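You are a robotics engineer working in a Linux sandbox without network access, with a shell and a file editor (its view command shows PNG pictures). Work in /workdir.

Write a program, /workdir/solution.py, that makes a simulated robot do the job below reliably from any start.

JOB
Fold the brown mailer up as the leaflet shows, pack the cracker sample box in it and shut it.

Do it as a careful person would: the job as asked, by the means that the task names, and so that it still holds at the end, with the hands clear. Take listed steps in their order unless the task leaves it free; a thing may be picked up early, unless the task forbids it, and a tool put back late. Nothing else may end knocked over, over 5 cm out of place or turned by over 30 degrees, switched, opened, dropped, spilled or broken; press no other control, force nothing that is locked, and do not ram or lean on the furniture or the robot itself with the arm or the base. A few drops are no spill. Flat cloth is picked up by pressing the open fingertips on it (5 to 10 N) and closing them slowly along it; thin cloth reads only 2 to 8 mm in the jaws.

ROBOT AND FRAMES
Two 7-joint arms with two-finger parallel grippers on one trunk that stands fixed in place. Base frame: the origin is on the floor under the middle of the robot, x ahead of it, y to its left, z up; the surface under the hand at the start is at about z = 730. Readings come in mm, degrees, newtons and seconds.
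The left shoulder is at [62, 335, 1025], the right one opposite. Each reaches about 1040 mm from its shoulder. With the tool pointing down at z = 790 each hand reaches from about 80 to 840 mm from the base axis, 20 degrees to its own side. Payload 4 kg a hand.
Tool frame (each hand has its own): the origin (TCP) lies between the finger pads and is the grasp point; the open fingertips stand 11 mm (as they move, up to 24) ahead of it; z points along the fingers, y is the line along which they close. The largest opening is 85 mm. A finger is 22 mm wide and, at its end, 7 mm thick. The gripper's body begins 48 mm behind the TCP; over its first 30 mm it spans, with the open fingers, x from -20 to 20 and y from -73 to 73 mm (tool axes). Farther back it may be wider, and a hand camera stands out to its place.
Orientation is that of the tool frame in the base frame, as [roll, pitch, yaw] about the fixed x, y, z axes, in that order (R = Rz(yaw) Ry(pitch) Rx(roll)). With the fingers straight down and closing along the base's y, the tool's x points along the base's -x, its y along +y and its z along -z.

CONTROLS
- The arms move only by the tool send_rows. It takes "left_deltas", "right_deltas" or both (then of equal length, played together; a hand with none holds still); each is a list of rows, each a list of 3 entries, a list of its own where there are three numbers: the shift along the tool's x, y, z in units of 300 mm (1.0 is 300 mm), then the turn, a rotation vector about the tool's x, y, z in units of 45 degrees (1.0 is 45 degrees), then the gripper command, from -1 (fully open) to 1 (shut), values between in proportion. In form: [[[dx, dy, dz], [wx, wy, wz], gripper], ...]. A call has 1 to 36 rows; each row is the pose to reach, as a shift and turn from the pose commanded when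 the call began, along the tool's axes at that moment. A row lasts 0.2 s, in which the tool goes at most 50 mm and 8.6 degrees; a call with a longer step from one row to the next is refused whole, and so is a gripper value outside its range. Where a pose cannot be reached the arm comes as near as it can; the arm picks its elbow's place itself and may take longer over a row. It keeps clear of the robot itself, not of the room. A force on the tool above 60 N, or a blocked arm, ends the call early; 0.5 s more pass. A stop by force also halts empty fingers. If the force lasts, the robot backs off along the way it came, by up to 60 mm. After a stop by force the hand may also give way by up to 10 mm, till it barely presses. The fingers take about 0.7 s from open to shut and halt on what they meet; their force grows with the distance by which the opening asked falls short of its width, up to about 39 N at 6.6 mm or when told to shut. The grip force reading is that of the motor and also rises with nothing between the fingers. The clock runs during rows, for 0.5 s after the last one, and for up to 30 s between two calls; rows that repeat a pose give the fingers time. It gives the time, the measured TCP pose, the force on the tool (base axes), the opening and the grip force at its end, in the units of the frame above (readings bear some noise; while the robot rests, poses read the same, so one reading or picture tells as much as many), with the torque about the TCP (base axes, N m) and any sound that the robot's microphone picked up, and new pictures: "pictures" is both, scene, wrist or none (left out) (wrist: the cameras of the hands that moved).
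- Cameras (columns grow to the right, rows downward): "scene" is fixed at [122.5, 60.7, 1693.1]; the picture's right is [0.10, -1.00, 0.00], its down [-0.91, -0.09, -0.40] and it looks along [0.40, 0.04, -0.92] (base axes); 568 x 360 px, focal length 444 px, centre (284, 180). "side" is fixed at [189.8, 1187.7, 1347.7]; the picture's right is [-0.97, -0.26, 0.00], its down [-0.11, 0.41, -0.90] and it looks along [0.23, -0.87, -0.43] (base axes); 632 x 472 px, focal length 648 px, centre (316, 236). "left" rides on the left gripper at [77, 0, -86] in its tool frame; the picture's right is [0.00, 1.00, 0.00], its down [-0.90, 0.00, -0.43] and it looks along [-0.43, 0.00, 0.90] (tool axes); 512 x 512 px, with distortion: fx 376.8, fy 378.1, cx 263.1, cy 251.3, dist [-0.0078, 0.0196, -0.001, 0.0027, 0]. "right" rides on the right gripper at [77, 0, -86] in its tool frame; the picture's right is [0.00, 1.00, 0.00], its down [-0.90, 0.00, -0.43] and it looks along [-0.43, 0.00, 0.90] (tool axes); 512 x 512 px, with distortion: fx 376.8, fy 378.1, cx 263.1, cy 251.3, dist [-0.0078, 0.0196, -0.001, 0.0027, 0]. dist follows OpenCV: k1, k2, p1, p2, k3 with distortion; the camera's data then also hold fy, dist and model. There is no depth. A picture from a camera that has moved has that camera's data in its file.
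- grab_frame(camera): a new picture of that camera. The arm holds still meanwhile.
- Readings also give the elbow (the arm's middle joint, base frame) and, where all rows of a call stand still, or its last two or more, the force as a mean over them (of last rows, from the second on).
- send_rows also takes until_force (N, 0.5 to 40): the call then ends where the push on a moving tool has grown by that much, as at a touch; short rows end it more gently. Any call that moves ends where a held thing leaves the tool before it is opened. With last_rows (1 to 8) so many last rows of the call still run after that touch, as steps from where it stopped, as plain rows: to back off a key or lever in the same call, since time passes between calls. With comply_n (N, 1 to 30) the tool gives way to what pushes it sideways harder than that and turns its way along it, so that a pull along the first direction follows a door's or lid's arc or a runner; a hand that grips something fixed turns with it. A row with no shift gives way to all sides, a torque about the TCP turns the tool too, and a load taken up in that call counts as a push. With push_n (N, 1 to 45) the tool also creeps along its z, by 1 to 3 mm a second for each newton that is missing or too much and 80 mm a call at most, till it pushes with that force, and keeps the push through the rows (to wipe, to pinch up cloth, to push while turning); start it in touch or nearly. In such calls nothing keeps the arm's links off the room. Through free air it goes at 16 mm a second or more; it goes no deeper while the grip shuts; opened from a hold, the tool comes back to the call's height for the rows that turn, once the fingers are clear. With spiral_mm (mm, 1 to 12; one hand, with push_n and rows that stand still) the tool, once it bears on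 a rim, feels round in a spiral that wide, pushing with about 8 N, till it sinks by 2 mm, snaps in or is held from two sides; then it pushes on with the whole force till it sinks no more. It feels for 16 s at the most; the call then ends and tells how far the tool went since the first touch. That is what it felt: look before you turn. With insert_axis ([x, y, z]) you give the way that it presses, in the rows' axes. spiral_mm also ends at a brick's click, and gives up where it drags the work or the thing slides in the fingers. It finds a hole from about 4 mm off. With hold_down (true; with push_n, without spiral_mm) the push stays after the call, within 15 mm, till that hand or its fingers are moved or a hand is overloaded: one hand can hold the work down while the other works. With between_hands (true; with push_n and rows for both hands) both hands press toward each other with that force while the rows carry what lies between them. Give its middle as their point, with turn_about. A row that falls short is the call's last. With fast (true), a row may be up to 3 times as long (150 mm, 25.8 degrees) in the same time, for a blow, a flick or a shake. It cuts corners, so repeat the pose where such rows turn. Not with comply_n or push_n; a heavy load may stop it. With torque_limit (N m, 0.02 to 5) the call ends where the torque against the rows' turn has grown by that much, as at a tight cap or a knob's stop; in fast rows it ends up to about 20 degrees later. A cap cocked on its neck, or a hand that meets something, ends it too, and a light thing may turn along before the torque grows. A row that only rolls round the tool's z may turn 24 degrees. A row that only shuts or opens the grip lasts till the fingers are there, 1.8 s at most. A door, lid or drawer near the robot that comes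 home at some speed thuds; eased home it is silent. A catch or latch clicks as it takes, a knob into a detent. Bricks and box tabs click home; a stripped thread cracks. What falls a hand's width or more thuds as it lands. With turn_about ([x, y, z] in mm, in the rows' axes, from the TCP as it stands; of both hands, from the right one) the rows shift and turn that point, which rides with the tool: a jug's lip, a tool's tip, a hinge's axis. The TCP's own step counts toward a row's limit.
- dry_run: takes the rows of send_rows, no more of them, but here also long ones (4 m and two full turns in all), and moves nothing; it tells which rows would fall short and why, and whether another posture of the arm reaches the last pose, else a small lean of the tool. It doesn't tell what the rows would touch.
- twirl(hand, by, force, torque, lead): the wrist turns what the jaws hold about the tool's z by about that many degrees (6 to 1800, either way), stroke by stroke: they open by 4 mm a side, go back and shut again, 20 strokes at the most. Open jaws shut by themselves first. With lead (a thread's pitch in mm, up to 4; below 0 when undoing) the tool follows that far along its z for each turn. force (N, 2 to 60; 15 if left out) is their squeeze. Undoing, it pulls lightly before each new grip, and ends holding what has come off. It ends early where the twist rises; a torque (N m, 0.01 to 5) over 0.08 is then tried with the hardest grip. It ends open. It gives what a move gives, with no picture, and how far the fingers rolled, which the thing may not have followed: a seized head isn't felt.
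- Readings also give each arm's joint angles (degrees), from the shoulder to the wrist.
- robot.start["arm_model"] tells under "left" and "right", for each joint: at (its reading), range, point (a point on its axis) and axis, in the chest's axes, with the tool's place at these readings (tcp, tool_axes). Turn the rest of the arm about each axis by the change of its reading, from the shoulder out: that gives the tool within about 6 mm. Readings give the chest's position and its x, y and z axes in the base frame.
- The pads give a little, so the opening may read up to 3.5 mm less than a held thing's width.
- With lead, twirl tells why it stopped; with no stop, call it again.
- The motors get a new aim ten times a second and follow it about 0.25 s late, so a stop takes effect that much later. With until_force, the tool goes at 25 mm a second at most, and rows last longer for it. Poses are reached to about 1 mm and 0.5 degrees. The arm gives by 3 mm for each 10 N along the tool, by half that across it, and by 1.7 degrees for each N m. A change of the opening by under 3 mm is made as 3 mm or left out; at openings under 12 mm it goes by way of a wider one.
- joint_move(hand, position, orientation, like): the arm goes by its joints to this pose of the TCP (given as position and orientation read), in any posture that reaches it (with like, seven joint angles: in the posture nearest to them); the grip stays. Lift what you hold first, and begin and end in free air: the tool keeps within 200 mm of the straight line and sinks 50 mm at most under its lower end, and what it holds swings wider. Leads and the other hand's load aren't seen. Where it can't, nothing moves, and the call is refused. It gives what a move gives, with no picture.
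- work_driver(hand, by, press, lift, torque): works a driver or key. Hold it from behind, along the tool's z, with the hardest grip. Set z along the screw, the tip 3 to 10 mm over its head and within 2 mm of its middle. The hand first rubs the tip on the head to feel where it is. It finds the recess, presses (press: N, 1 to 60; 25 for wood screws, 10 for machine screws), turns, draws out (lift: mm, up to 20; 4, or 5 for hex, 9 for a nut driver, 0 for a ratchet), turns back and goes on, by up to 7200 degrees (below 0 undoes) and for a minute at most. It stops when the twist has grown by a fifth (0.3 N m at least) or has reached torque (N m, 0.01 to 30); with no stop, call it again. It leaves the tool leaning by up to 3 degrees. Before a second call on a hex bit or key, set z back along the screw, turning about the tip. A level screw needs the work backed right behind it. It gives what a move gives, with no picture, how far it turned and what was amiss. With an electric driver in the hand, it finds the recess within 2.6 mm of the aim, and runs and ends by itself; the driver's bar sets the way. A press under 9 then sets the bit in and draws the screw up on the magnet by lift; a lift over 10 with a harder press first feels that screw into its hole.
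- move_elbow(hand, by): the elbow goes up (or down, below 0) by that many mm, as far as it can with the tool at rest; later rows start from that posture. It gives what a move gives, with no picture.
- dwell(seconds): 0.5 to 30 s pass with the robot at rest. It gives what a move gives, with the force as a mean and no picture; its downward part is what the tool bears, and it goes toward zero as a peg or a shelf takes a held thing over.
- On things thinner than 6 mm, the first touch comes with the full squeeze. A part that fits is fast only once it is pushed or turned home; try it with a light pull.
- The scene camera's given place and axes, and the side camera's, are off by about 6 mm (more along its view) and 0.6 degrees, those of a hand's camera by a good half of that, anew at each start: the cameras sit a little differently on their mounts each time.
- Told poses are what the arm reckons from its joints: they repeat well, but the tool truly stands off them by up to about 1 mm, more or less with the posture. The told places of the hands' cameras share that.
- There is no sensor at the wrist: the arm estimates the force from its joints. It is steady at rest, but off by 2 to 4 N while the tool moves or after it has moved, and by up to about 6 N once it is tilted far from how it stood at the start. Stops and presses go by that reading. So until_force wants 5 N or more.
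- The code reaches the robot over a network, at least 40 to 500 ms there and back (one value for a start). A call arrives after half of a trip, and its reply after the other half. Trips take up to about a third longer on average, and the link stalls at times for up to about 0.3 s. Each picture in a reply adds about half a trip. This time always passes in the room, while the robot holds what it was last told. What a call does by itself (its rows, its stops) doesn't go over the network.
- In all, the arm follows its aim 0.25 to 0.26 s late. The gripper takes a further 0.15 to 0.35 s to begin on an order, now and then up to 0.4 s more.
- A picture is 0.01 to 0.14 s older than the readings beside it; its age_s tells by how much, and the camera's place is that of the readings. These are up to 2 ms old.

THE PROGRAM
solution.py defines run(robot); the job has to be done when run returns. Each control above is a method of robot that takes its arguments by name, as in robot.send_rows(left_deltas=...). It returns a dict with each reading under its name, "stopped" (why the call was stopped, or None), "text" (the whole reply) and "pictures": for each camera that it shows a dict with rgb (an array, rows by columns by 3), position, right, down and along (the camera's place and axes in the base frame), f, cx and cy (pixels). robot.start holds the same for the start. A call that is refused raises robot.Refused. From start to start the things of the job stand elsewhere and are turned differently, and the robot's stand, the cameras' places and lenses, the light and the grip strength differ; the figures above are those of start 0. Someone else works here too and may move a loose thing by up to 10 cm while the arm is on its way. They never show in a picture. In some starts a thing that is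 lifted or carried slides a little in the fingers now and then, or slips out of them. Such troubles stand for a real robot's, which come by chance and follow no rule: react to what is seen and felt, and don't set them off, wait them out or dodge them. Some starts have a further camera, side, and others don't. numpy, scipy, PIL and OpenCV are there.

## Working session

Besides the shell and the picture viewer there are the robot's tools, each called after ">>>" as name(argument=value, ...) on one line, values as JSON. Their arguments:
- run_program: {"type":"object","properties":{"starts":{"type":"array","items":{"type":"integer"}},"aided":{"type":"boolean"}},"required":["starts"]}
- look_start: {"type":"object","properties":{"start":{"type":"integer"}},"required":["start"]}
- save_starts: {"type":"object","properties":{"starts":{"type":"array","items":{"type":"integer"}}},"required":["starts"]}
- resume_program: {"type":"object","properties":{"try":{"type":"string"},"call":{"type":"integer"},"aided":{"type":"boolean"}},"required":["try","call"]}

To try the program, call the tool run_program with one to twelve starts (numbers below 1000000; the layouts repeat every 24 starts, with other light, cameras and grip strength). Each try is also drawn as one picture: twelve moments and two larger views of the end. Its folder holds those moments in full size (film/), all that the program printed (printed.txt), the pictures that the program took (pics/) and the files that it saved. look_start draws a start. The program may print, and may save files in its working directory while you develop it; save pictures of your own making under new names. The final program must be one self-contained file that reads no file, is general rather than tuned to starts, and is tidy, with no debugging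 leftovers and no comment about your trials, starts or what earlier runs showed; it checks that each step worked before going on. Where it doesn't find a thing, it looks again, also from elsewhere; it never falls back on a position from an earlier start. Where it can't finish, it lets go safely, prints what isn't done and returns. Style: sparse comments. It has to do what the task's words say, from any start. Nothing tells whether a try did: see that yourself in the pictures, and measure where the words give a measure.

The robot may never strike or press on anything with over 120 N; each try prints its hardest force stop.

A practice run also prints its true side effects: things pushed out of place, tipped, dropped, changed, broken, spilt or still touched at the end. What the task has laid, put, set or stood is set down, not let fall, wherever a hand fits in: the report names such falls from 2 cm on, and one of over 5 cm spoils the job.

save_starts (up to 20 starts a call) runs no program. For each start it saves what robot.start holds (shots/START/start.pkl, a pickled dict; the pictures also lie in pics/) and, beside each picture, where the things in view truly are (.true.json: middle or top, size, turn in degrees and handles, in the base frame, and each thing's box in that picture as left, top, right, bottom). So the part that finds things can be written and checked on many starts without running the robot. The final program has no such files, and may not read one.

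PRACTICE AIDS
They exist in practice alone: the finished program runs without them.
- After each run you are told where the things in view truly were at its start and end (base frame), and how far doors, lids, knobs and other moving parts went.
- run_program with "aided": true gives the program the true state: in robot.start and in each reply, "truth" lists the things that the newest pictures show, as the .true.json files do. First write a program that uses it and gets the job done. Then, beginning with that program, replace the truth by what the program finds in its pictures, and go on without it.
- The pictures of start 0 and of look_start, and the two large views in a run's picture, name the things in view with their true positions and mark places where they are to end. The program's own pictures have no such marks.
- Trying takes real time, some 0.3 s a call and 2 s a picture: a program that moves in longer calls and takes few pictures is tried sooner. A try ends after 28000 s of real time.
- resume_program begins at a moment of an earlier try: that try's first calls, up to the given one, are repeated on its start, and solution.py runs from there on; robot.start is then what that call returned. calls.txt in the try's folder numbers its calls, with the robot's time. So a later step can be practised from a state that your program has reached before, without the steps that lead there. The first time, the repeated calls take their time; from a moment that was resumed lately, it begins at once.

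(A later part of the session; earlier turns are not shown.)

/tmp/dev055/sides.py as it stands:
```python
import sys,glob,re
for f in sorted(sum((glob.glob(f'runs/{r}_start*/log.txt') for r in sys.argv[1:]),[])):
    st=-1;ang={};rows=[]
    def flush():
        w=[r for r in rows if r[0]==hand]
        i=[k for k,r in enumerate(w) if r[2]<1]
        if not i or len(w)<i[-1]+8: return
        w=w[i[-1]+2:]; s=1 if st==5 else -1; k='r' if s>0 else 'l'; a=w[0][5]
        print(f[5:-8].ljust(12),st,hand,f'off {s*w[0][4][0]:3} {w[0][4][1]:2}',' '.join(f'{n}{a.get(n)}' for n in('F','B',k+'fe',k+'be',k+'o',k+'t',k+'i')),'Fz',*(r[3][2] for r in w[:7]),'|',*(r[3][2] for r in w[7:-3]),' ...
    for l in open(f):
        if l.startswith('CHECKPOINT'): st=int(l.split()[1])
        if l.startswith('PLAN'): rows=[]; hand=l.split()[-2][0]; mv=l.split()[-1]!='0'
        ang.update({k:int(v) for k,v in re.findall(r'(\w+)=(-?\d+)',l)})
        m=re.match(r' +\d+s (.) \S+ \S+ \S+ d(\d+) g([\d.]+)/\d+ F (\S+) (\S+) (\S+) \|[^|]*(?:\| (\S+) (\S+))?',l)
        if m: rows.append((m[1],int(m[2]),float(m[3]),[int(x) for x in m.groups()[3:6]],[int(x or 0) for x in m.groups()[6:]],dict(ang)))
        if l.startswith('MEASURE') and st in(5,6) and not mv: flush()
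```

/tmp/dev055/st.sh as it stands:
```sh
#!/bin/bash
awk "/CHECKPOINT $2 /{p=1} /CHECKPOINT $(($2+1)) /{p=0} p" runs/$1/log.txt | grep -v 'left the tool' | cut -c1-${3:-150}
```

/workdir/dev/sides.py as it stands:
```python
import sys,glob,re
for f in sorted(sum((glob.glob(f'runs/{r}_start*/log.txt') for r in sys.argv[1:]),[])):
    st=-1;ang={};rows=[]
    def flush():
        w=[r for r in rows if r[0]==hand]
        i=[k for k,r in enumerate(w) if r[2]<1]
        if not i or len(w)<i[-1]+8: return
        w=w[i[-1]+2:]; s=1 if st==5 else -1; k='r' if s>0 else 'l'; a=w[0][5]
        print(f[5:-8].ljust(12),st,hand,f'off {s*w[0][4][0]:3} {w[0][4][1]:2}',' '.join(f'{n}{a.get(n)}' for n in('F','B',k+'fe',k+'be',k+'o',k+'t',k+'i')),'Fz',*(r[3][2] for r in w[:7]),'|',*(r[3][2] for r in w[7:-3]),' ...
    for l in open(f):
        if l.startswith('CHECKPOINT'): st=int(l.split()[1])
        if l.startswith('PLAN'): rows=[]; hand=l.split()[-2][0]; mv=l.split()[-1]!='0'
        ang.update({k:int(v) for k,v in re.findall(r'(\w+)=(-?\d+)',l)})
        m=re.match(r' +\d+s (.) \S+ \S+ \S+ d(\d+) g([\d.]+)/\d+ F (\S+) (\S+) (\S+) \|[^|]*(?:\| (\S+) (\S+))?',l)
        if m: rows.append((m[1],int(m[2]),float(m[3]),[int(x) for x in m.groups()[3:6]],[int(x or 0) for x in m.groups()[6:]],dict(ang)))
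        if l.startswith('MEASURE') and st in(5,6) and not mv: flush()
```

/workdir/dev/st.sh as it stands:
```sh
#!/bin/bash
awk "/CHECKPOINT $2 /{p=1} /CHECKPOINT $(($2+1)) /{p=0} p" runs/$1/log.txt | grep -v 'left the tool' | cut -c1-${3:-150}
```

```bash
cd /workdir && cat dev/job.py
```

```text
Step = namedtuple('Step', 'name fold rest least clicks', defaults=[0])


def all_steps():
    """The leaflet's steps, each with the angles at which its creases come to rest and the least that will do."""
    ears, walls, wings = [], [], []
    for s, side in SIDES.items():
        both = f'{side} front ear', f'{side} back ear'
        ears.append(Step(f'turn the {side} ears in', partial(fold_ears, s=s),
                         dict.fromkeys(both, 83) | {'front': 79}, dict.fromkeys(both, 62)))
        walls.append(Step(f'roll the {side} wall over and lock it', partial(fold_side, s=s),
                          {f'{side} outer': 90, f'{side} top': 86, f'{side} inner': 94} | dict.fromkeys(('front', 'back', *both), 89),
                          {f'{side} outer': 80, f'{side} inner': -20}, clicks=1))
        wings.append(Step(f'bend the {side} wing in', partial(fold_wing, s=s), {f'{side} wing': 96}, {f'{side} wing': 89}))
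    return [Step('fold the front wall up', fold_front, {'front': 84, 'left front ear': -20, 'right front ear': -20}, {'front': 68}),
            Step('lift the lid off the table', lift_lid, {'lid': 20}, {'lid': 12}),
            Step('fold the back wall up', fold_back, {'back': 82, 'lid': -30, 'left back ear': -20, 'right back ear': -20}, {'back': 68}),
            *ears, *walls, Step('pack the cracker box', lay_in, {}, {}), *wings,
            Step('bend the tuck flap in', fold_tuck, {'tuck': 56}, {'tuck': 42}),
            Step('shut the lid', shut_lid, dict.fromkeys(BROAD, 90), {'lid': 84, 'tuck': 80})]


class Job:
    def __init__(self, robot):
        self.rig = Rig(robot)
        self.hands = self.rig.left, self.rig.right
        self.mounts = {name: np.zeros(6) for name in ('scene', 'left', 'right')}
        self.steps, self.mailer, self.room, self.doubts = all_steps(), None, None, []

    def look(self):
        self.rig.play({hand: [hand.aim] for hand in self.hands}, pictures='both')
        return [View(name, self.rig.reply['pictures'][name], mount) for name, mount in self.mounts.items()]

    def flight(self, hand, poses):
        """A clear way to the first of these poses, after which the arm also reaches the others."""
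        for unwound in False, True:
            if unwound:
                hand.unwind()
            for height in self.mailer.rim()[:, 2].max() - TABLE + 75, 335:
                for path in hand.flights(poses[0], height):
                    if self.room.passes(path) and hand.reaches(hand.line([*path, *poses])):
                        return hand.line(path)
            if hand.aim.p[2] < TABLE + 280:
                return None

    def fly(self, goals):
        """Takes the hands to poses in free air."""
        self.rig.play({hand: self.flight(hand, [goal]) or hand.line(hand.flights(goal, 335)[0]) for hand, goal in goals.items()})
        for hand in goals:
            if hand.wound:
                hand.unwind()

    def survey(self):
        """Finds the blank, calibrates the cameras on its outline, and finds what stands around it."""
        wide = [View(name, picture, np.zeros(6)) for name, picture in self.rig.reply['pictures'].items()]
        self.room = Room(self.hands, np.zeros((0, 4)), find_leaflet(wide)[0], None)
        self.mailer, share = track(wide, [Mailer({'x': 550, 'y': 0, 'yaw': 0})], (), self.room.on_table)
        steady = []
        for swing, roll, y in [(-20, 70, 0), (10, 35, 200), (0, 0, -150)] * 3:
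            target = self.mailer.frame.point([0, 50, 0]) if share > 0.3 else np.array([520, y, TABLE])
            poses = {hand: viewpoint(hand, target, swing, roll) for hand in self.hands}
            self.fly({hand: pose if self.room.hovering(hand, pose) < 0.7 else self.room.lookout(hand, target) for hand, pose in poses.items()})
            views, before = self.look(), self.mailer.frame.spot
            self.mailer, share = track(views, [self.mailer], (), self.room.on_table)
            print('survey',self.mailer.frame.spot,share)  #DEV
            steady = steady * bool(travel(before, self.mailer.frame.spot) < 12) + views if share > 0.3 else []
            wide += views
            if len(steady) >= 9:
                break
        else:
            raise Failed('the flat mailer was not found')
        self.mailer, share = fit(steady, self.mailer, mounts=list(self.mounts.values()))
        leaflet, score = find_leaflet(wide)
        self.room = Room(self.hands, find_table(wide, self.mailer.frame.o, leaflet), leaflet, None)
        report(self,'survey',self.mailer,share,leaflet=score)  #DEV
        if not self.locate_crackers(wide, self.mailer.frame.o, 550):
            self.seek_crackers()

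    def locate_crackers(self, views, centre, half):
        grid = ground(centre, half, 5)
        frame, score = find_crackers(views, grid, self.room.on_table(grid))
        report_crackers(self,frame,score)  #DEV
        if score > 0.17:
            self.room.crackers = frame
        return score > 0.17

    def seek_crackers(self, *likely):
        """Looks for the cracker box from near by, at the likely places first and then all over the table."""
        for place in [*likely, *(np.array([x, y, TABLE]) for y in (-300, -100, 100, 300) for x in (400, 650))]:
            hand, other = sorted(self.hands, key=lambda hand: -hand.side * place[1])
            self.fly({hand: self.room.lookout(hand, place), other: self.room.refuge(other, [place])})
            if self.locate_crackers(self.look(), place, 400):
                return
        raise Failed('the cracker box was not found')

    def measure(self, *guesses):
        """Looks at the mailer, which should stand as in one of the guesses, and gives the views."""
        creases = [name for name in PANELS if name in self.steps[0].least or name in BROAD and self.mailer[name]]
        self.mailer = max(guesses, key=lambda mailer: mailer.rim()[:, 2].max())
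        for aside in 0, 0, 120, -120:
            target = guesses[0].frame.point([0, 30, 30]) + [0, aside, 0]
            self.fly({hand: self.room.lookout(hand, target) for hand in self.hands})
            views = self.look()
            found, share = track(views, guesses, creases, self.room.on_table)
            report(self,'measure',found,share,guess=guesses[0].values,before=guesses[-1].values)  #DEV
            if share > 0.55:
                self.mailer = found
                if aside or travel(found.frame.spot, guesses[0].frame.spot) < 60:
                    if self.room.crackers:
                        self.locate_crackers(views, self.room.crackers.o, 200)
                    return views
                guesses = [found]
        raise Failed('the mailer can no longer be made out')

    def undisturbed(self, picker, tolerance):
        """Whether the mailer, and the cracker box if a hand is about to pick it up, still lie where they were seen."""
        views, crackers, spot = self.look(), self.room.crackers, self.mailer.frame.spot
        if picker:
            seen = self.locate_crackers([view for view in views if view.name == picker.name], crackers.o, 100)
            if not seen or not alike(crackers, self.room.crackers):
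                return False
        found, share = track(views, [self.mailer], (), self.room.on_table, sure=0.7)
        report(self,'check',found,share,guess=self.mailer.values)  #DEV
        # A hand hides much of the mailer here, so a doubt that a clear look has not confirmed is dropped.
        if share > 0.3 and travel(found.frame.spot, spot) < tolerance or share < 0.6 and any(travel(doubt, spot) < 5 for doubt in self.doubts):
            return True
        self.doubts.append(spot)
        return False

    def latch(self, hand, poses, wait):
        """Presses harder and harder until both tabs have clicked; fingers that the card wedges apart squeeze more."""
        wedged = False
        for pose in poses:
            wedged = pose.force is not None and (wedged or hand.aim.gap < 9 and hand.pose.gap > 10.1 and hand.read('gripper_force') < 10)
            aim = hand.pressing(pose._replace(gap=pose.gap - 4 * wedged))
            if not self.rig.play({hand: hand.line([aim], 2) + [aim] * wait}):
                return False
            show(self,hand)  #DEV
            if self.rig.clicks >= 2:
                break
        return self.rig.clicks > 0

    def act(self, hand, move):
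        """Plays one move and tells whether the hand met with what it expected."""
        wait = round(move.wait / 0.2)
        if move.expect == 'click':
            return self.latch(hand, move.poses, wait)
        poses = [hand.pressing(pose) for pose in move.poses]
        guard = {'air': {'until_force': 10}, 'ground': {'until_force': 7}}.get(move.expect, {})
        through = self.rig.play({hand: hand.line(poses, move.step) + poses[-1:] * wait}, move.expect in ('crackers', 'ground'), **guard)
        show(self,hand)  #DEV
        above = hand.pose.p[2] - move.poses[-1].p[2]
        if move.expect == 'ground':
            return above < 12
        return through and {'card': 1 < hand.pose.gap < 9, 'crackers': hand.loaded, 'touch': above < 29}.get(move.expect, True)

    def perform(self, moves, hands):
        """Plays moves given in the base frame: None if things were no longer where they were seen, else whether all went as planned."""
        runs = {hand: [pose for move in moves if move.role == role for pose in move.poses] for role, hand in enumerate(hands)}
        for hand in self.hands:
            if not runs.get(hand):
                self.fly({hand: self.room.refuge(hand, [hands[0].aim.p, *(pose.p for pose in runs[hands[0]])])})
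        flights = {hand: self.flight(hand, poses) for hand, poses in runs.items() if poses}
        if not all(flights.values()):
            raise OutOfReach
        slid, picker = np.zeros(3), hands[0] if moves[TAKING_HOLD].expect == 'crackers' else None
        for k, move in enumerate(moves):
            hand = hands[move.role]
            went = hand not in flights or self.rig.play({hand: flights.pop(hand)})
            if went and k == 0 and not self.undisturbed(picker, 5):
                print('DISTURBED')  #DEV
                return None
            if move.expect == 'ground':
                slid = -label_offset(next(view for view in self.look() if view.name == hand.name), hand.pose)
                report(self,'held',self.mailer,0,guess=self.mailer.values); print('  in hand',-slid@hand.pose.R)  #DEV
                went = hand.go(hand.aim._replace(p=hand.aim.p + slid), carrying=True)
            went = went and self.act(hand, move._replace(poses=[pose._replace(p=pose.p + slid * (move.role == WORK)) for pose in move.poses]))
            if went and k == TAKING_HOLD and not self.undisturbed(None, 14):
                went = None
            if not went:
                print('ABORT at',k,move.expect,went)  #DEV
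                if went is not None and move.poses[-1].force is not None:
                    hand.most_give -= 2
                self.let_go([hand for hand in hands if runs[hand] and hand not in flights])
                return went
            if move.expect == 'touch':
                slid = np.clip(hand.pose.p - move.poses[-1].p, -9, 9) * [1, 1, 0]
        return True

    def let_go(self, hands):
        """Sets down what the hands carry, eases their grip and draws them back."""
        for hand in hands:
            if hand.loaded:
                hand.go(raised(hand.aim, TABLE + GRASP_HEIGHT - hand.aim.p[2]), step=10, carrying=True, until_force=7)
            p, R, gap, _ = hand.pose
            eased = Pose(p + 2 * UP, R, min(gap + 20, 85))
            hand.go(eased, eased, eased)
            hand.go(eased._replace(p=p - 80 * R[:, 2]), step=20)

    def shift(self, route):
        for hand, handle, spots in route:
            run = glide([self.mailer.frame.spot, *spots])
            moved = self.perform(slide(self.mailer, handle, run), (hand,))
            self.measure(self.mailer.moved(run[-1]) if moved else self.mailer)
            if travel(self.mailer.frame.spot, run[-1]) > 30:
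                return

    def fold(self, step, plan):
        went = self.perform([move._replace(poses=[self.mailer.frame.carry(pose) for pose in move.poses]) for move in plan.moves], plan.hands)
        folded = self.mailer.changed(step.rest)
        views = self.measure(*{True: (folded, self.mailer), False: (self.mailer, folded), None: (self.mailer,)}[went])
        if step.fold is shut_lid:
            # A shut mailer hides its flaps, so it is known by its outline as a whole.
            shut, share = fit(views, self.mailer.changed(step.rest))
            if share > fit(views, self.mailer)[1] - 0.03:
                self.mailer = shut
        return went

    def carry(self, goal, hand):
        """Takes the cracker box to goal, on the table or in the mailer."""
        aimed_at = self.room.crackers
        went = self.perform(self.room.carrying(self.mailer, goal, hand), (hand,))
        if went is None and not alike(aimed_at, self.room.crackers):
            return None
        if not self.locate_crackers(self.measure(self.mailer), goal.o, 500):
            self.seek_crackers(goal.o, self.room.crackers.o)
        return went

    def plan(self, effort, shunned, bother):
        mailer, variants = self.mailer, []
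        for step in self.steps[:6]:
            variants.append(list(step.fold(mailer, effort)))
            mailer = mailer.changed(step.rest)
        return lambda room: room.plan(self.mailer, variants[0], variants[1:], self.steps[0].fold is lay_in, shunned, bother)

    def cleared_the_way(self, planner, strain_now):
        """Moves the cracker box if the fold then goes much better."""
        if strain_now < 0.6 or self.room.crackers is None or planner(self.room.with_crackers(None)).strain > strain_now - 0.3:
            return False
        cost, place, hand = min(((cost + planner(self.room.with_crackers(place)).strain, place, hand)
                                 for cost, place, hand in self.room.asides(self.mailer)), key=lambda option: option[0], default=[np.inf] * 3)
        print('ASIDE',cost,cost<9 and place.spot)  #DEV
        if cost < strain_now:
            self.carry(place, hand)
        return cost < strain_now

    def done(self, step):
        if step.fold is lay_in:
            return np.all(np.abs(self.mailer.frame.local(self.room.crackers.point(CRACKERS_MIDDLE)))[:2] < [26, 24])
        return all(self.mailer[name] >= angle for name, angle in step.least.items()) and self.rig.clicks >= step.clicks

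    def make(self, step):
        shunned, tries, shifts, self.rig.clicks = [], 0, 0, 0
        for hand in self.hands:
            hand.most_give = MOST_GIVE
        for _ in range(20):
            if self.done(step):
                return
            if tries == 6:
                break
            planner = self.plan(min(1 + 0.15 * tries, 1.3), shunned, 0.15 + 0.2 * shifts)
            plan = planner(self.room)
            print(f'PLAN {step.name} try {tries} strain {plan.strain:.2f}',plan.spot,plan.hands[0].name,len(plan.route))  #DEV
            try:
                if step.fold is not lay_in and self.cleared_the_way(planner, plan.strain):
                    continue
                if plan.strain > 3:
                    break
                if plan.route:
                    shifts += 1
                    self.shift(plan.route)
                else:
                    went = self.carry(self.mailer.frame, plan.hands[0]) if step.fold is lay_in else self.fold(step, plan)
                    tries += went is not None
            except OutOfReach:
                print('OUT OF REACH')  #DEV
                shunned.append(plan.spot)
        raise Failed(f'could not {step.name}')

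    def work(self):
        if not resumed(self):  #DEV
            self.survey()
        while self.steps:
            checkpoint(self)  #DEV
            self.make(self.steps[0])
            if self.steps.pop(0).fold is lay_in:
                self.room.crackers = None


def run(robot):
    job = Job(robot)
    try:
        job.work()
        print('The cracker box is packed and the mailer is shut.')
    except Exception as reason:
        print(__import__('traceback').format_exc())  #DEV
        print(f'Stopped: {reason}. Not done: {", ".join(step.name for step in job.steps)}.')
        with suppress(robot.Refused):
            job.let_go([hand for hand in job.hands if hand.aim.p[2] < TABLE + 230])
    print('CPU',_t.process_time(),__import__('resource').getrusage(0).ru_maxrss>>10,'MB')  #DEV
```

```bash
cd /workdir && dev/st.sh 062_start1340 5 200 | head -120; ls runs/062_start1340 runs/062_start1340/pics | head -120
```

```text
CHECKPOINT 5 361.5 [array([ 44,  22,  47,  87, -32,  59, -77]), array([ 15,  17,  13,  88, -18,  54, -82])]
PLAN roll the right wall over and lock it try 0 strain 0.17 [ 610.  -60. -100.] right 1
CHECK 372s [667.1 -27.9 -90.5] 0.66 err 0.5 0.3 0.2 
  374s r 0 -62 81 d0 g45.2/0 F -2 -1 0 |  | 1 0 0 
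  376s r 1 -62 23 d1 g45.2/0 F 1 0 1 |  | 1 0 0 
  378s r 0 -62 16 d0 g2.8/36 F 1 -2 0 | F=90 | 2 0 -0 
CHECK 379s [667.5 -27.8 -90.7] 0.61 err 0.8 -0.3 0.1 
  383s r 24 -117 16 d0 g2.8/36 F -2 2 0 |  | 35 -56 -9 
  385s r 23 -117 19 d0 g44.8/0 F -3 0 -1 |  | 35 -56 -9 
  386s r 24 -117 81 d1 g44.8/0 F 1 -2 -1 |  | 35 -56 -9 
MEASURE 394s [ 610.4  -60.1 -100.2] 0.89 err 0.8 0.8 0.2 ro=0 ri=-0
  crackers [ 372.2 -286.5 -163. ] 0.20 err [-0.7 -3.6  1. ] 0
PLAN roll the right wall over and lock it try 0 strain 0.00 [ 610.4  -60.1 -100.2] right 0
CHECK 398s [ 610.5  -60.  -100.2] 0.69 err 1.1 0.7 0.3 
  399s l -2 0 80 d1 g29.6/0 F 1 0 0 |  | 1 1 0 
  402s l -2 -1 16 d1 g29.6/0 F 0 -1 2 |  | 1 1 0 
  404s l -1 0 7 d27 g30.8/4 F 1 0 33 |  | 1 1 0 
CHECK 406s [ 610.6  -59.7 -100.3] 0.73 err 1.4 0.7 0.3 
  411s r 95 36 33 d1 g44.4/0 F 1 -2 0 |  | 1 1 0 
  412s r 95 36 32 d0 g2.8/36 F -1 -3 0 | rbe=90 | 1 1 0 
  415s r 96 29 24 d1 g2.8/35 F -2 -2 0 | B=91 | 1 1 0 
  417s r 95 29 25 d0 g30.0/0 F -1 -1 -1 | B=82 rbe=80 | 1 1 0 
  419s r 157 0 73 d1 g44.8/0 F -3 0 -2 |  | 1 1 0 
  420s r 200 0 42 d1 g44.8/0 F -2 -2 1 |  | 1 1 0 
  422s r 195 0 2 d2 g45.2/0 F 0 -1 4 |  | 1 1 0 
  426s r 149 -1 50 d6 g45.6/3 F 3 1 7 | rt=9 ri=63 | -3 1 0 
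  428s r 226 37 16 d1 g0.0/33 F -3 0 1 | rt=1 ri=30 | -3 1 0 
  431s r 130 36 81 d1 g0.0/33 F -1 -2 1 | ro=37 rt=12 ri=60 | -3 1 0 
  433s r 112 39 57 d9 g44.8/4 F 8 -2 10 | ro=29 rt=18 ri=106 | -5 1 0 
  434s r 89 38 50 d5 g46.8/1 F 2 0 4 | rfe=96 rbe=99 ro=37 rt=16 ri=110 | -5 1 1 
  436s r 85 36 52 d4 g46.4/1 F 2 2 6 | rfe=100 ri=113 | -5 1 1 
  437s r 82 31 47 d1 g42.8/1 F 1 -4 5 | rfe=87 rbe=91 ro=25 rt=14 ri=121 | -5 1 1 
  438s r 84 31 43 d0 g32.8/0 F -1 -1 0 | rbe=82 ro=13 rt=5 ri=65 | -5 1 1 
  440s r 88 32 35 d0 g23.6/0 F -1 -1 -2 |  | -5 1 1 
  441s r 93 32 27 d1 g14.8/0 F -2 -1 0 |  | -5 1 1 
  443s r 95 32 26 d0 g7.6/1 F -2 -2 1 |  | -5 1 1 
  445s r 97 30 14 d1 g7.6/0 F 0 2 5 | ri=61 | -5 2 1 
  447s r 97 30 13 d7 g7.2/0 F -2 4 13 | ro=10 | -5 2 1 
  449s r 97 30 12 d10 g7.2/0 F -2 4 15 | ro=6 | -5 2 1 
  450s r 97 30 11 d13 g7.6/0 F -2 6 18 | ro=2 | -5 2 1 
  452s r 97 30 11 d16 g7.6/0 F -2 5 23 | F=92 | -5 2 1 
  453s r 97 30 10 d19 g7.6/0 F -2 6 27 | rfe=85 ro=0 | -5 2 1 
  458s r 96 32 28 d1 g13.6/0 F -1 0 -1 | F=88 ro=8 | -5 1 0 
  460s r 95 32 26 d0 g7.2/0 F -1 -1 -1 |  | -5 1 0 
  462s r 96 30 14 d1 g7.2/0 F 0 -1 3 |  | -5 1 0 
  464s r 97 31 13 d8 g7.2/0 F -3 3 10 |  | -5 1 0 
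  466s r 97 31 12 d11 g7.2/0 F -2 3 13 | F=90 | -5 1 0 
  467s r 97 31 12 d14 g7.2/1 F -2 4 17 | ro=5 | -5 1 0 
  469s r 97 31 11 d16 g7.6/1 F 0 4 21 | ro=1 | -5 1 0 
  470s r 97 31 10 d20 g7.6/1 F 0 4 26 |  | -5 1 0 
  472s r 97 31 10 d23 g7.6/2 F -1 6 31 |  | -5 1 0 
ABORT at 21 click False
UNWIND right [ -39   26  -61   88 -162  -59   69]
    to [ 35  18  48  91 -31  64 -68]
MEASURE 493s [612.2 -53.6 -99.9] 0.86 err 2.2 1.2 -0.1 ro=7 rt=5(86) ri=61(-30)
  crackers [ 371.7 -287.  -163. ] 0.20 err [-0.  -3.3  1. ] 0
PLAN roll the right wall over and lock it try 1 strain 0.00 [612.2 -53.6 -99.9] right 0
CHECK 499s [ 612.6  -53.2 -100.1] 0.64 err 2.5 0.5 0.3 
  501s l -2 -1 79 d1 g30.4/0 F -1 0 0 |  | 2 1 0 
  504s l -1 -1 17 d1 g30.4/0 F -1 -1 0 |  | 2 1 0 
  506s l -1 1 7 d32 g31.6/5 F 1 -1 35 |  | 2 1 0 
CHECK 506s [ 612.5  -53.4 -100.1] 0.69 err 2.4 0.5 0.4 
  514s r 130 34 80 d2 g0.0/33 F -4 -2 0 | ro=12 ri=64 | 2 1 0 
  516s r 104 34 53 d2 g44.4/1 F -1 -1 2 | ro=0 ri=78 | 2 1 0 
  517s r 84 34 51 d3 g44.0/0 F -2 1 6 | rbe=87 rt=7 ri=102 | 2 1 0 
  519s r 83 32 49 d2 g44.4/0 F 0 0 2 | ro=8 rt=9 | 2 1 0 
  520s r 83 31 47 d2 g40.4/1 F -1 -1 0 | ro=15 | 2 1 0 
  521s r 83 30 44 d2 g33.6/0 F 0 -2 -1 | ro=12 rt=5 ri=64 | 2 1 0 
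  522s r 88 30 35 d2 g24.4/0 F -3 0 1 |  | 2 1 0 
  524s r 92 30 27 d2 g14.4/0 F -2 1 0 |  | 2 1 0 
  525s r 95 30 26 d2 g7.2/0 F -2 0 0 |  | 2 1 0 
  528s r 95 31 24 d9 g7.2/0 F -2 5 15 | ro=8 | 2 1 0 
  529s r 95 31 22 d13 g6.8/0 F -2 7 22 | F=92 ro=3 | 2 1 0 
  531s r 95 31 22 d16 g6.8/0 F -2 7 25 |  | 2 1 0 
  532s r 95 31 22 d18 g6.8/0 F -2 6 29 |  | 2 1 0 
  534s r 95 31 22 d21 g6.8/0 F -1 6 35 |  | 2 1 0 
  536s r 95 31 21 d23 g6.8/0 F -2 7 38 |  | 2 1 0 
  540s r 94 28 28 d2 g14.0/0 F -2 0 -1 | F=87 ro=7 | 2 1 0 
  541s r 95 29 27 d2 g8.0/0 F -2 2 3 |  | 2 1 0 
  544s r 95 31 23 d9 g8.0/0 F 0 7 16 | F=92 | 2 1 0 
  545s r 95 31 23 d14 g8.0/1 F 0 8 24 | ro=2 | 2 1 0 
  547s r 95 31 22 d16 g7.6/0 F 0 8 28 |  | 2 1 0 
  549s r 95 31 22 d18 g7.6/0 F 0 7 33 |  | 2 0 0 
  550s r 95 31 22 d21 g7.6/0 F -1 7 36 |  | 2 0 0 
  552s r 95 31 22 d23 g7.6/0 F 0 6 40 |  | 2 0 0 
  553s r 95 31 22 d26 g7.6/0 F 0 6 44 |  | 2 0 0 
ABORT at 12 click False
UNWIND right [ -27   20  -41   89 -175  -57   80]
    to [ 35  18  46  91 -31  64 -69]
MEASURE 574s [ 611.8  -53.5 -100.1] 0.82 err 1.5 0.5 0.1 rfe=74(89) ro=7(4) rt=5(86) ri=64(-30)
  crackers [ 371.2 -287.5 -163. ] 0.20 err [ 0.6 -2.9  1. ] 0
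PLAN roll the right wall over and lock it try 2 strain 0.00 [ 611.8  -53.5 -100.1] right 0
CHECK 578s [ 612.4  -52.3 -100.4] 0.63 err 2.8 0.4 0.6 
  580s l -2 0 79 d1 g30.4/0 F -1 -1 0 |  | 2 1 0 
  583s l -2 -1 16 d1 g30.4/0 F 0 0 2 |  | 2 1 0 
  585s l -1 0 7 d33 g31.6/6 F 2 0 39 |  | 2 1 0 
CHECK 586s [ 612.3  -52.3 -100.4] 0.67 err 2.8 0.4 0.7 
  593s r 131 36 81 d1 g0.0/33 F -2 0 0 | ro=12 | 2 1 0 
  595s r 105 36 53 d1 g44.0/0 F -2 -1 2 | ro=0 ri=76 | 2 1 0 
  596s r 86 36 51 d3 g43.6/0 F -1 1 5 | rbe=86 rt=7 ri=101 | 2 1 0 
  598s r 84 34 49 d1 g44.0/1 F -1 0 1 | ro=8 rt=9 | 2 1 0 
  599s r 84 33 47 d1 g40.0/0 F -1 -1 2 | ro=14 | 2 1 0 
  601s r 84 32 43 d0 g33.2/0 F 0 0 1 | rt=5 ri=64 | 2 1 0 
  602s r 89 32 35 d1 g24.0/0 F -3 0 1 |  | 2 1 0 
  603s r 93 32 28 d1 g15.2/0 F -3 0 0 |  | 2 1 0 
  605s r 96 32 26 d1 g8.4/1 F -2 0 -1 |  | 2 1 0 
  607s r 97 34 22 d8 g8.4/0 F -1 6 13 | ro=3 | 2 1 0 
  609s r 97 34 21 d12 g8.4/0 F 0 6 22 | F=92 ro=0 | 2 1 0 
  610s r 97 34 20 d14 g8.4/0 F 1 5 25 |  | 2 1 0 
  612s r 97 34 20 d17 g8.4/0 F 1 4 29 |  | 2 1 0 
  614s r 97 34 20 d19 g8.4/0 F 0 6 31 |  | 2 1 0 
  615s r 97 34 20 d22 g8.4/0 F 0 5 35 |  | 2 1 0 
  619s r 97 32 28 d1 g14.4/0 F -1 -1 -2 | F=90 rfe=69 rbe=83 ro=7 | 2 1 0 
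  621s r 97 32 27 d2 g8.8/0 F -3 -1 0 | rbe=86 | 2 1 0 
  623s r 97 34 22 d8 g8.8/0 F -3 2 12 | F=92 ro=0 | 2 1 0 
  625s r 96 33 21 d12 g8.8/0 F 0 2 20 |  | 2 1 0 
  627s r 96 33 20 d14 g8.8/0 F -1 3 24 |  | 2 1 0 
  628s r 96 33 20 d17 g8.8/0 F 0 3 30 |  | 2 1 0 
  630s r 96 33 20 d19 g8.8/0 F 1 2 33 |  | 2 1 0 
  631s r 96 33 20 d21 g8.8/0 F 0 3 36 |  | 2 1 0 
runs/062_start1340:
calls.txt
film
film.png
log.txt
look01.pkl
look02.pkl
look03.pkl
look04.pkl
look05.pkl
look06.pkl
look07.pkl
look08.pkl
look09.pkl
look10.pkl
look11.pkl
look12.pkl
look13.pkl
look14.pkl
look15.pkl
look16.pkl
look17.pkl
look18.pkl
look19.pkl
look20.pkl
look21.pkl
look22.pkl
look23.pkl
look24.pkl
look25.pkl
look26.pkl
look27.pkl
look28.pkl
look29.pkl
look30.pkl
look31.pkl
look32.pkl
look33.pkl
look34.pkl
look35.pkl
look36.pkl
look37.pkl
look38.pkl
look39.pkl
look40.pkl
look41.pkl
look42.pkl
look43.pkl
look44.pkl
look45.pkl
look46.pkl
look47.pkl
look48.pkl
look49.pkl
look50.pkl
look51.pkl
look52.pkl
look53.pkl
pics
printed.txt
solution.py
state.pkl

runs/062_start1340/pics:
000_left.json
000_left.png
000_right.json
000_right.png
000_scene.json
000_scene.png
000_side.json
000_side.png
006_left.json
006_left.png
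006_right.json
006_right.png
006_scene.json
006_scene.png
012_left.json
012_left.png
012_right.json
012_right.png
012_scene.json
012_scene.png
016_left.json
016_left.png
016_right.json
016_right.png
016_scene.json
016_scene.png
024_left.json
024_left.png
024_right.json
024_right.png
024_scene.json
024_scene.png
029_left.json
029_left.png
029_right.json
029_right.png
029_scene.json
029_scene.png
040_left.json
040_left.png
040_right.json
040_right.png
040_scene.json
040_scene.png
044_left.json
044_left.png
044_right.json
044_right.png
044_scene.json
044_scene.png
050_left.json
050_left.png
050_right.json
050_right.png
050_scene.json
050_scene.png
```

```bash
cd /workdir && dev/st.sh 062_start1374 5 160 | tail -32; python3 dev/sides.py 062 | cut -c1-250 | head -50
```

```text
  433s r 95 39 35 d1 g44.8/0 F 0 1 -1 |  | 0 1 -0 
  435s r 95 38 35 d1 g2.8/25 F 0 1 0 | rbe=90 | 0 1 -0 
  438s r 95 28 24 d1 g2.8/26 F -1 1 1 | B=91 | 0 1 -0 
  440s r 95 28 25 d0 g30.0/0 F 0 1 0 | B=86 rbe=83 | 0 1 -0 
  442s r 157 0 72 d1 g44.8/0 F -2 0 0 |  | 0 1 -0 
  443s r 199 -1 42 d1 g44.8/0 F -2 2 0 |  | 0 1 -0 
  445s r 194 -2 1 d2 g45.2/1 F 0 -1 3 |  | 0 1 -0 
  449s r 147 -2 50 d5 g45.6/3 F 4 4 5 | rt=9 ri=64 | -3 1 -0 
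  452s r 226 35 17 d1 g0.0/24 F -1 -1 0 | rt=1 ri=31 | -3 1 -0 
  455s r 130 35 81 d1 g0.0/24 F 0 0 0 | ro=36 rt=11 ri=61 | -4 1 -0 
  458s r 104 35 53 d1 g44.4/0 F 0 0 2 | ro=58 ri=94 | -4 1 -0 
  460s r 86 35 49 d1 g44.0/2 F 0 1 0 | B=84 rfe=88 rbe=88 ro=80 rt=8 | -4 1 -0 
  462s r 83 34 49 d1 g43.6/0 F -1 -1 1 | ro=83 ri=97 | -4 1 -0 
  463s r 83 33 47 d1 g38.4/0 F -1 0 0 | ri=109 | -4 1 -0 
  465s r 84 32 43 d1 g32.0/1 F -1 -1 2 | ro=87 ri=125 | -4 1 -0 
  467s r 86 33 38 d4 g22.4/1 F -3 0 5 | rbe=90 ro=90 rt=13 ri=136 | -4 1 -0 
  469s r 89 34 32 d6 g16.0/3 F -4 -1 7 | rt=37 ri=128 | -3 1 -0 
  471s r 91 34 28 d5 g11.2/9 F -5 1 2 | rt=52 ri=124 | -3 1 -0 
  474s r 92 34 27 d14 g9.2/17 F 0 -7 21 | rt=60 ri=120 | -3 1 -0 
  476s r 92 35 23 d17 g9.2/17 F 0 -2 23 |  | -3 1 -0 
  478s r 92 34 22 d20 g9.2/17 F 0 -2 28 |  | -3 1 -0 
  480s r 92 34 21 d23 g9.2/18 F 1 -1 32 | rt=68 ri=112 | -3 1 -0 
   >> heard: click, click
  481s r 92 34 19 d25 g9.6/18 F 1 0 34 | rt=80 ri=100 | -3 1 -0 
  483s r 92 35 23 d2 g9.6/6 F 1 0 1 | B=88 | -3 1 -0 
  485s r 92 34 24 d1 g30.0/0 F -1 0 -1 |  | -3 1 -0 
  486s r 91 34 89 d1 g30.0/0 F -1 0 0 |  | -3 1 -0 
  489s l -2 0 79 d1 g30.4/0 F 0 0 -1 |  | -3 1 0 
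UNWIND right [ -15   22  -51   88 -168  -65   54]
    to [ 59  19  54  90 -28  70 -89]
MEASURE 507s [489.1  63.  -69.8] 0.88 err -0.6 1.2 -0.2 ro=90 ri=99(94)
  crackers [ 372.2 -164.7  166. ] 0.43 err [ 0.5 -0.3  1. ] 0
062_start1264 5 r off  -1  1 F87 B81 rfe89 rbe88 ro83 rt7 ri90 Fz 1 0 1 0 3 9 4 | 19 24 28 29 33 | Fx -6 -3 d 20
062_start1264 6 l off  -3  2 F87 B88 lfe89 lbe89 lo82 lt9 li91 Fz 3 2 3 3 3 8 5 | 18 23 26 | Fx -5 1 d 14
062_start1271 5 r off  -6  0 F86 B81 rfe88 rbe86 ro76 rt14 ri90 Fz 3 2 4 1 3 7 3 | 16 24 27 29 34 | Fx -12 3 d 29
062_start1271 6 l off  -3  1 F86 B88 lfe87 lbe89 lo80 lt8 li93 Fz 2 0 0 0 1 6 3 | 14 19 | Fx -8 -3 d 14
062_start1293 5 r off  -5  0 F86 B80 rfe88 rbe86 ro79 rt10 ri94 Fz 0 1 -1 0 2 5 3 | 15 24 28 30 | Fx -8 -3 d 25
062_start1293 6 l off  -4  1 F86 B87 lfe87 lbe88 lo80 lt10 li93 Fz 3 2 2 2 2 8 4 | 17 22 | Fx -5 1 d 15
062_start1301 5 r off  -2  1 F87 B81 rfe89 rbe88 ro84 rt8 ri89 Fz 0 -1 1 1 3 6 3 | 17 24 28 30 35 | Fx -5 1 d 24
062_start1301 6 l off  -5  0 F87 B88 lfe87 lbe88 lo76 lt11 li95 Fz 3 0 2 3 5 9 5 | 23 27 31 34 | Fx -9 -1 d 25
062_start1340 5 r off  -5  1 F90 B82 rfe96 rbe99 ro37 rt16 ri110 Fz 4 6 5 0 -2 0 1 | 5 13 15 18 23 27 -1 -1 3 10 13 17 | Fx -2 -2 d 14
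062_start1340 5 r off   2  1 F90 B82 rfe85 rbe87 ro0 rt7 ri102 Fz 6 2 0 -1 1 0 0 | 15 22 25 29 35 38 -1 3 16 24 28 33 | Fx -2 0 d 18
062_start1340 5 r off   2  1 F92 B82 rfe74 rbe86 ro0 rt7 ri101 Fz 5 1 2 1 1 0 -1 | 13 22 25 29 31 35 -2 0 12 20 24 30 | Fx -2 0 d 17
062_start1340 5 r off   2  1 F92 B82 rfe69 rbe87 ro0 rt5 ri102 Fz 6 0 1 0 1 2 1 | 11 18 23 26 30 36 1 2 13 20 22 27 | Fx -2 0 d 16
062_start1340 5 r off   1  1 F87 B82 rfe69 rbe85 ro0 rt5 ri101 Fz 6 1 1 1 1 0 0 | 10 18 22 25 30 34 -2 -1 12 19 23 27 | Fx -2 -2 d 16
062_start1340 5 r off   2  0 F92 B82 rfe69 rbe86 ro1 rt5 ri101 Fz 5 1 -1 0 0 0 2 | 11 17 22 24 28 33 -1 1 12 18 22 28 | Fx -2 0 d 16
062_start1356 5 r off  -3  2 F87 B80 rfe88 rbe87 ro80 rt8 ri94 Fz -2 1 3 2 4 7 3 | 15 23 26 32 33 | Fx -6 -1 d 25
062_start1356 6 l off  -4  2 F87 B87 lfe88 lbe88 lo80 lt11 li90 Fz 2 4 4 5 5 11 7 | 17 21 | Fx -7 -1 d 13
062_start1374 5 r off  -4  1 F87 B84 rfe88 rbe88 ro80 rt8 ri94 Fz 0 1 0 2 5 7 2 | 21 23 28 32 34 | Fx -5 1 d 25
062_start1374 6 l off  -6  3 F90 B88 lfe87 lbe92 lo74 lt9 li96 Fz 0 1 1 2 4 10 5 | 24 27 31 36 36 | Fx -8 0 d 24
062_start1409 5 r off  -3  1 F90 B80 rfe89 rbe87 ro81 rt8 ri93 Fz 3 3 2 2 6 10 6 | 26 34 37 41 37 | Fx -4 1 d 23
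062_start1409 6 l off  -3  1 F90 B87 lfe89 lbe89 lo80 lt10 li92 Fz 1 2 3 5 5 11 7 | 19 24 | Fx -7 -4 d 13
062_start1426 5 r off  -5  2 F90 B79 rfe89 rbe87 ro79 rt11 ri92 Fz 3 2 4 2 3 6 4 | 16 22 | Fx -5 3 d 11
062_start1426 6 l off  -3  1 F90 B87 lfe87 lbe89 lo81 lt7 li91 Fz 2 -1 1 2 3 10 7 | 16 23 26 | Fx -4 3 d 17
062_start1443 5 r off  -4  0 F80 B80 rfe86 rbe87 ro80 rt11 ri90 Fz 3 -2 3 0 6 8 4 | 18 26 28 31 33 | Fx -7 -1 d 17
062_start1443 6 l off  -3  0 F88 B88 lfe87 lbe89 lo82 lt7 li91 Fz 1 2 1 -1 3 7 3 | 15 21 25 | Fx -4 1 d 14
```

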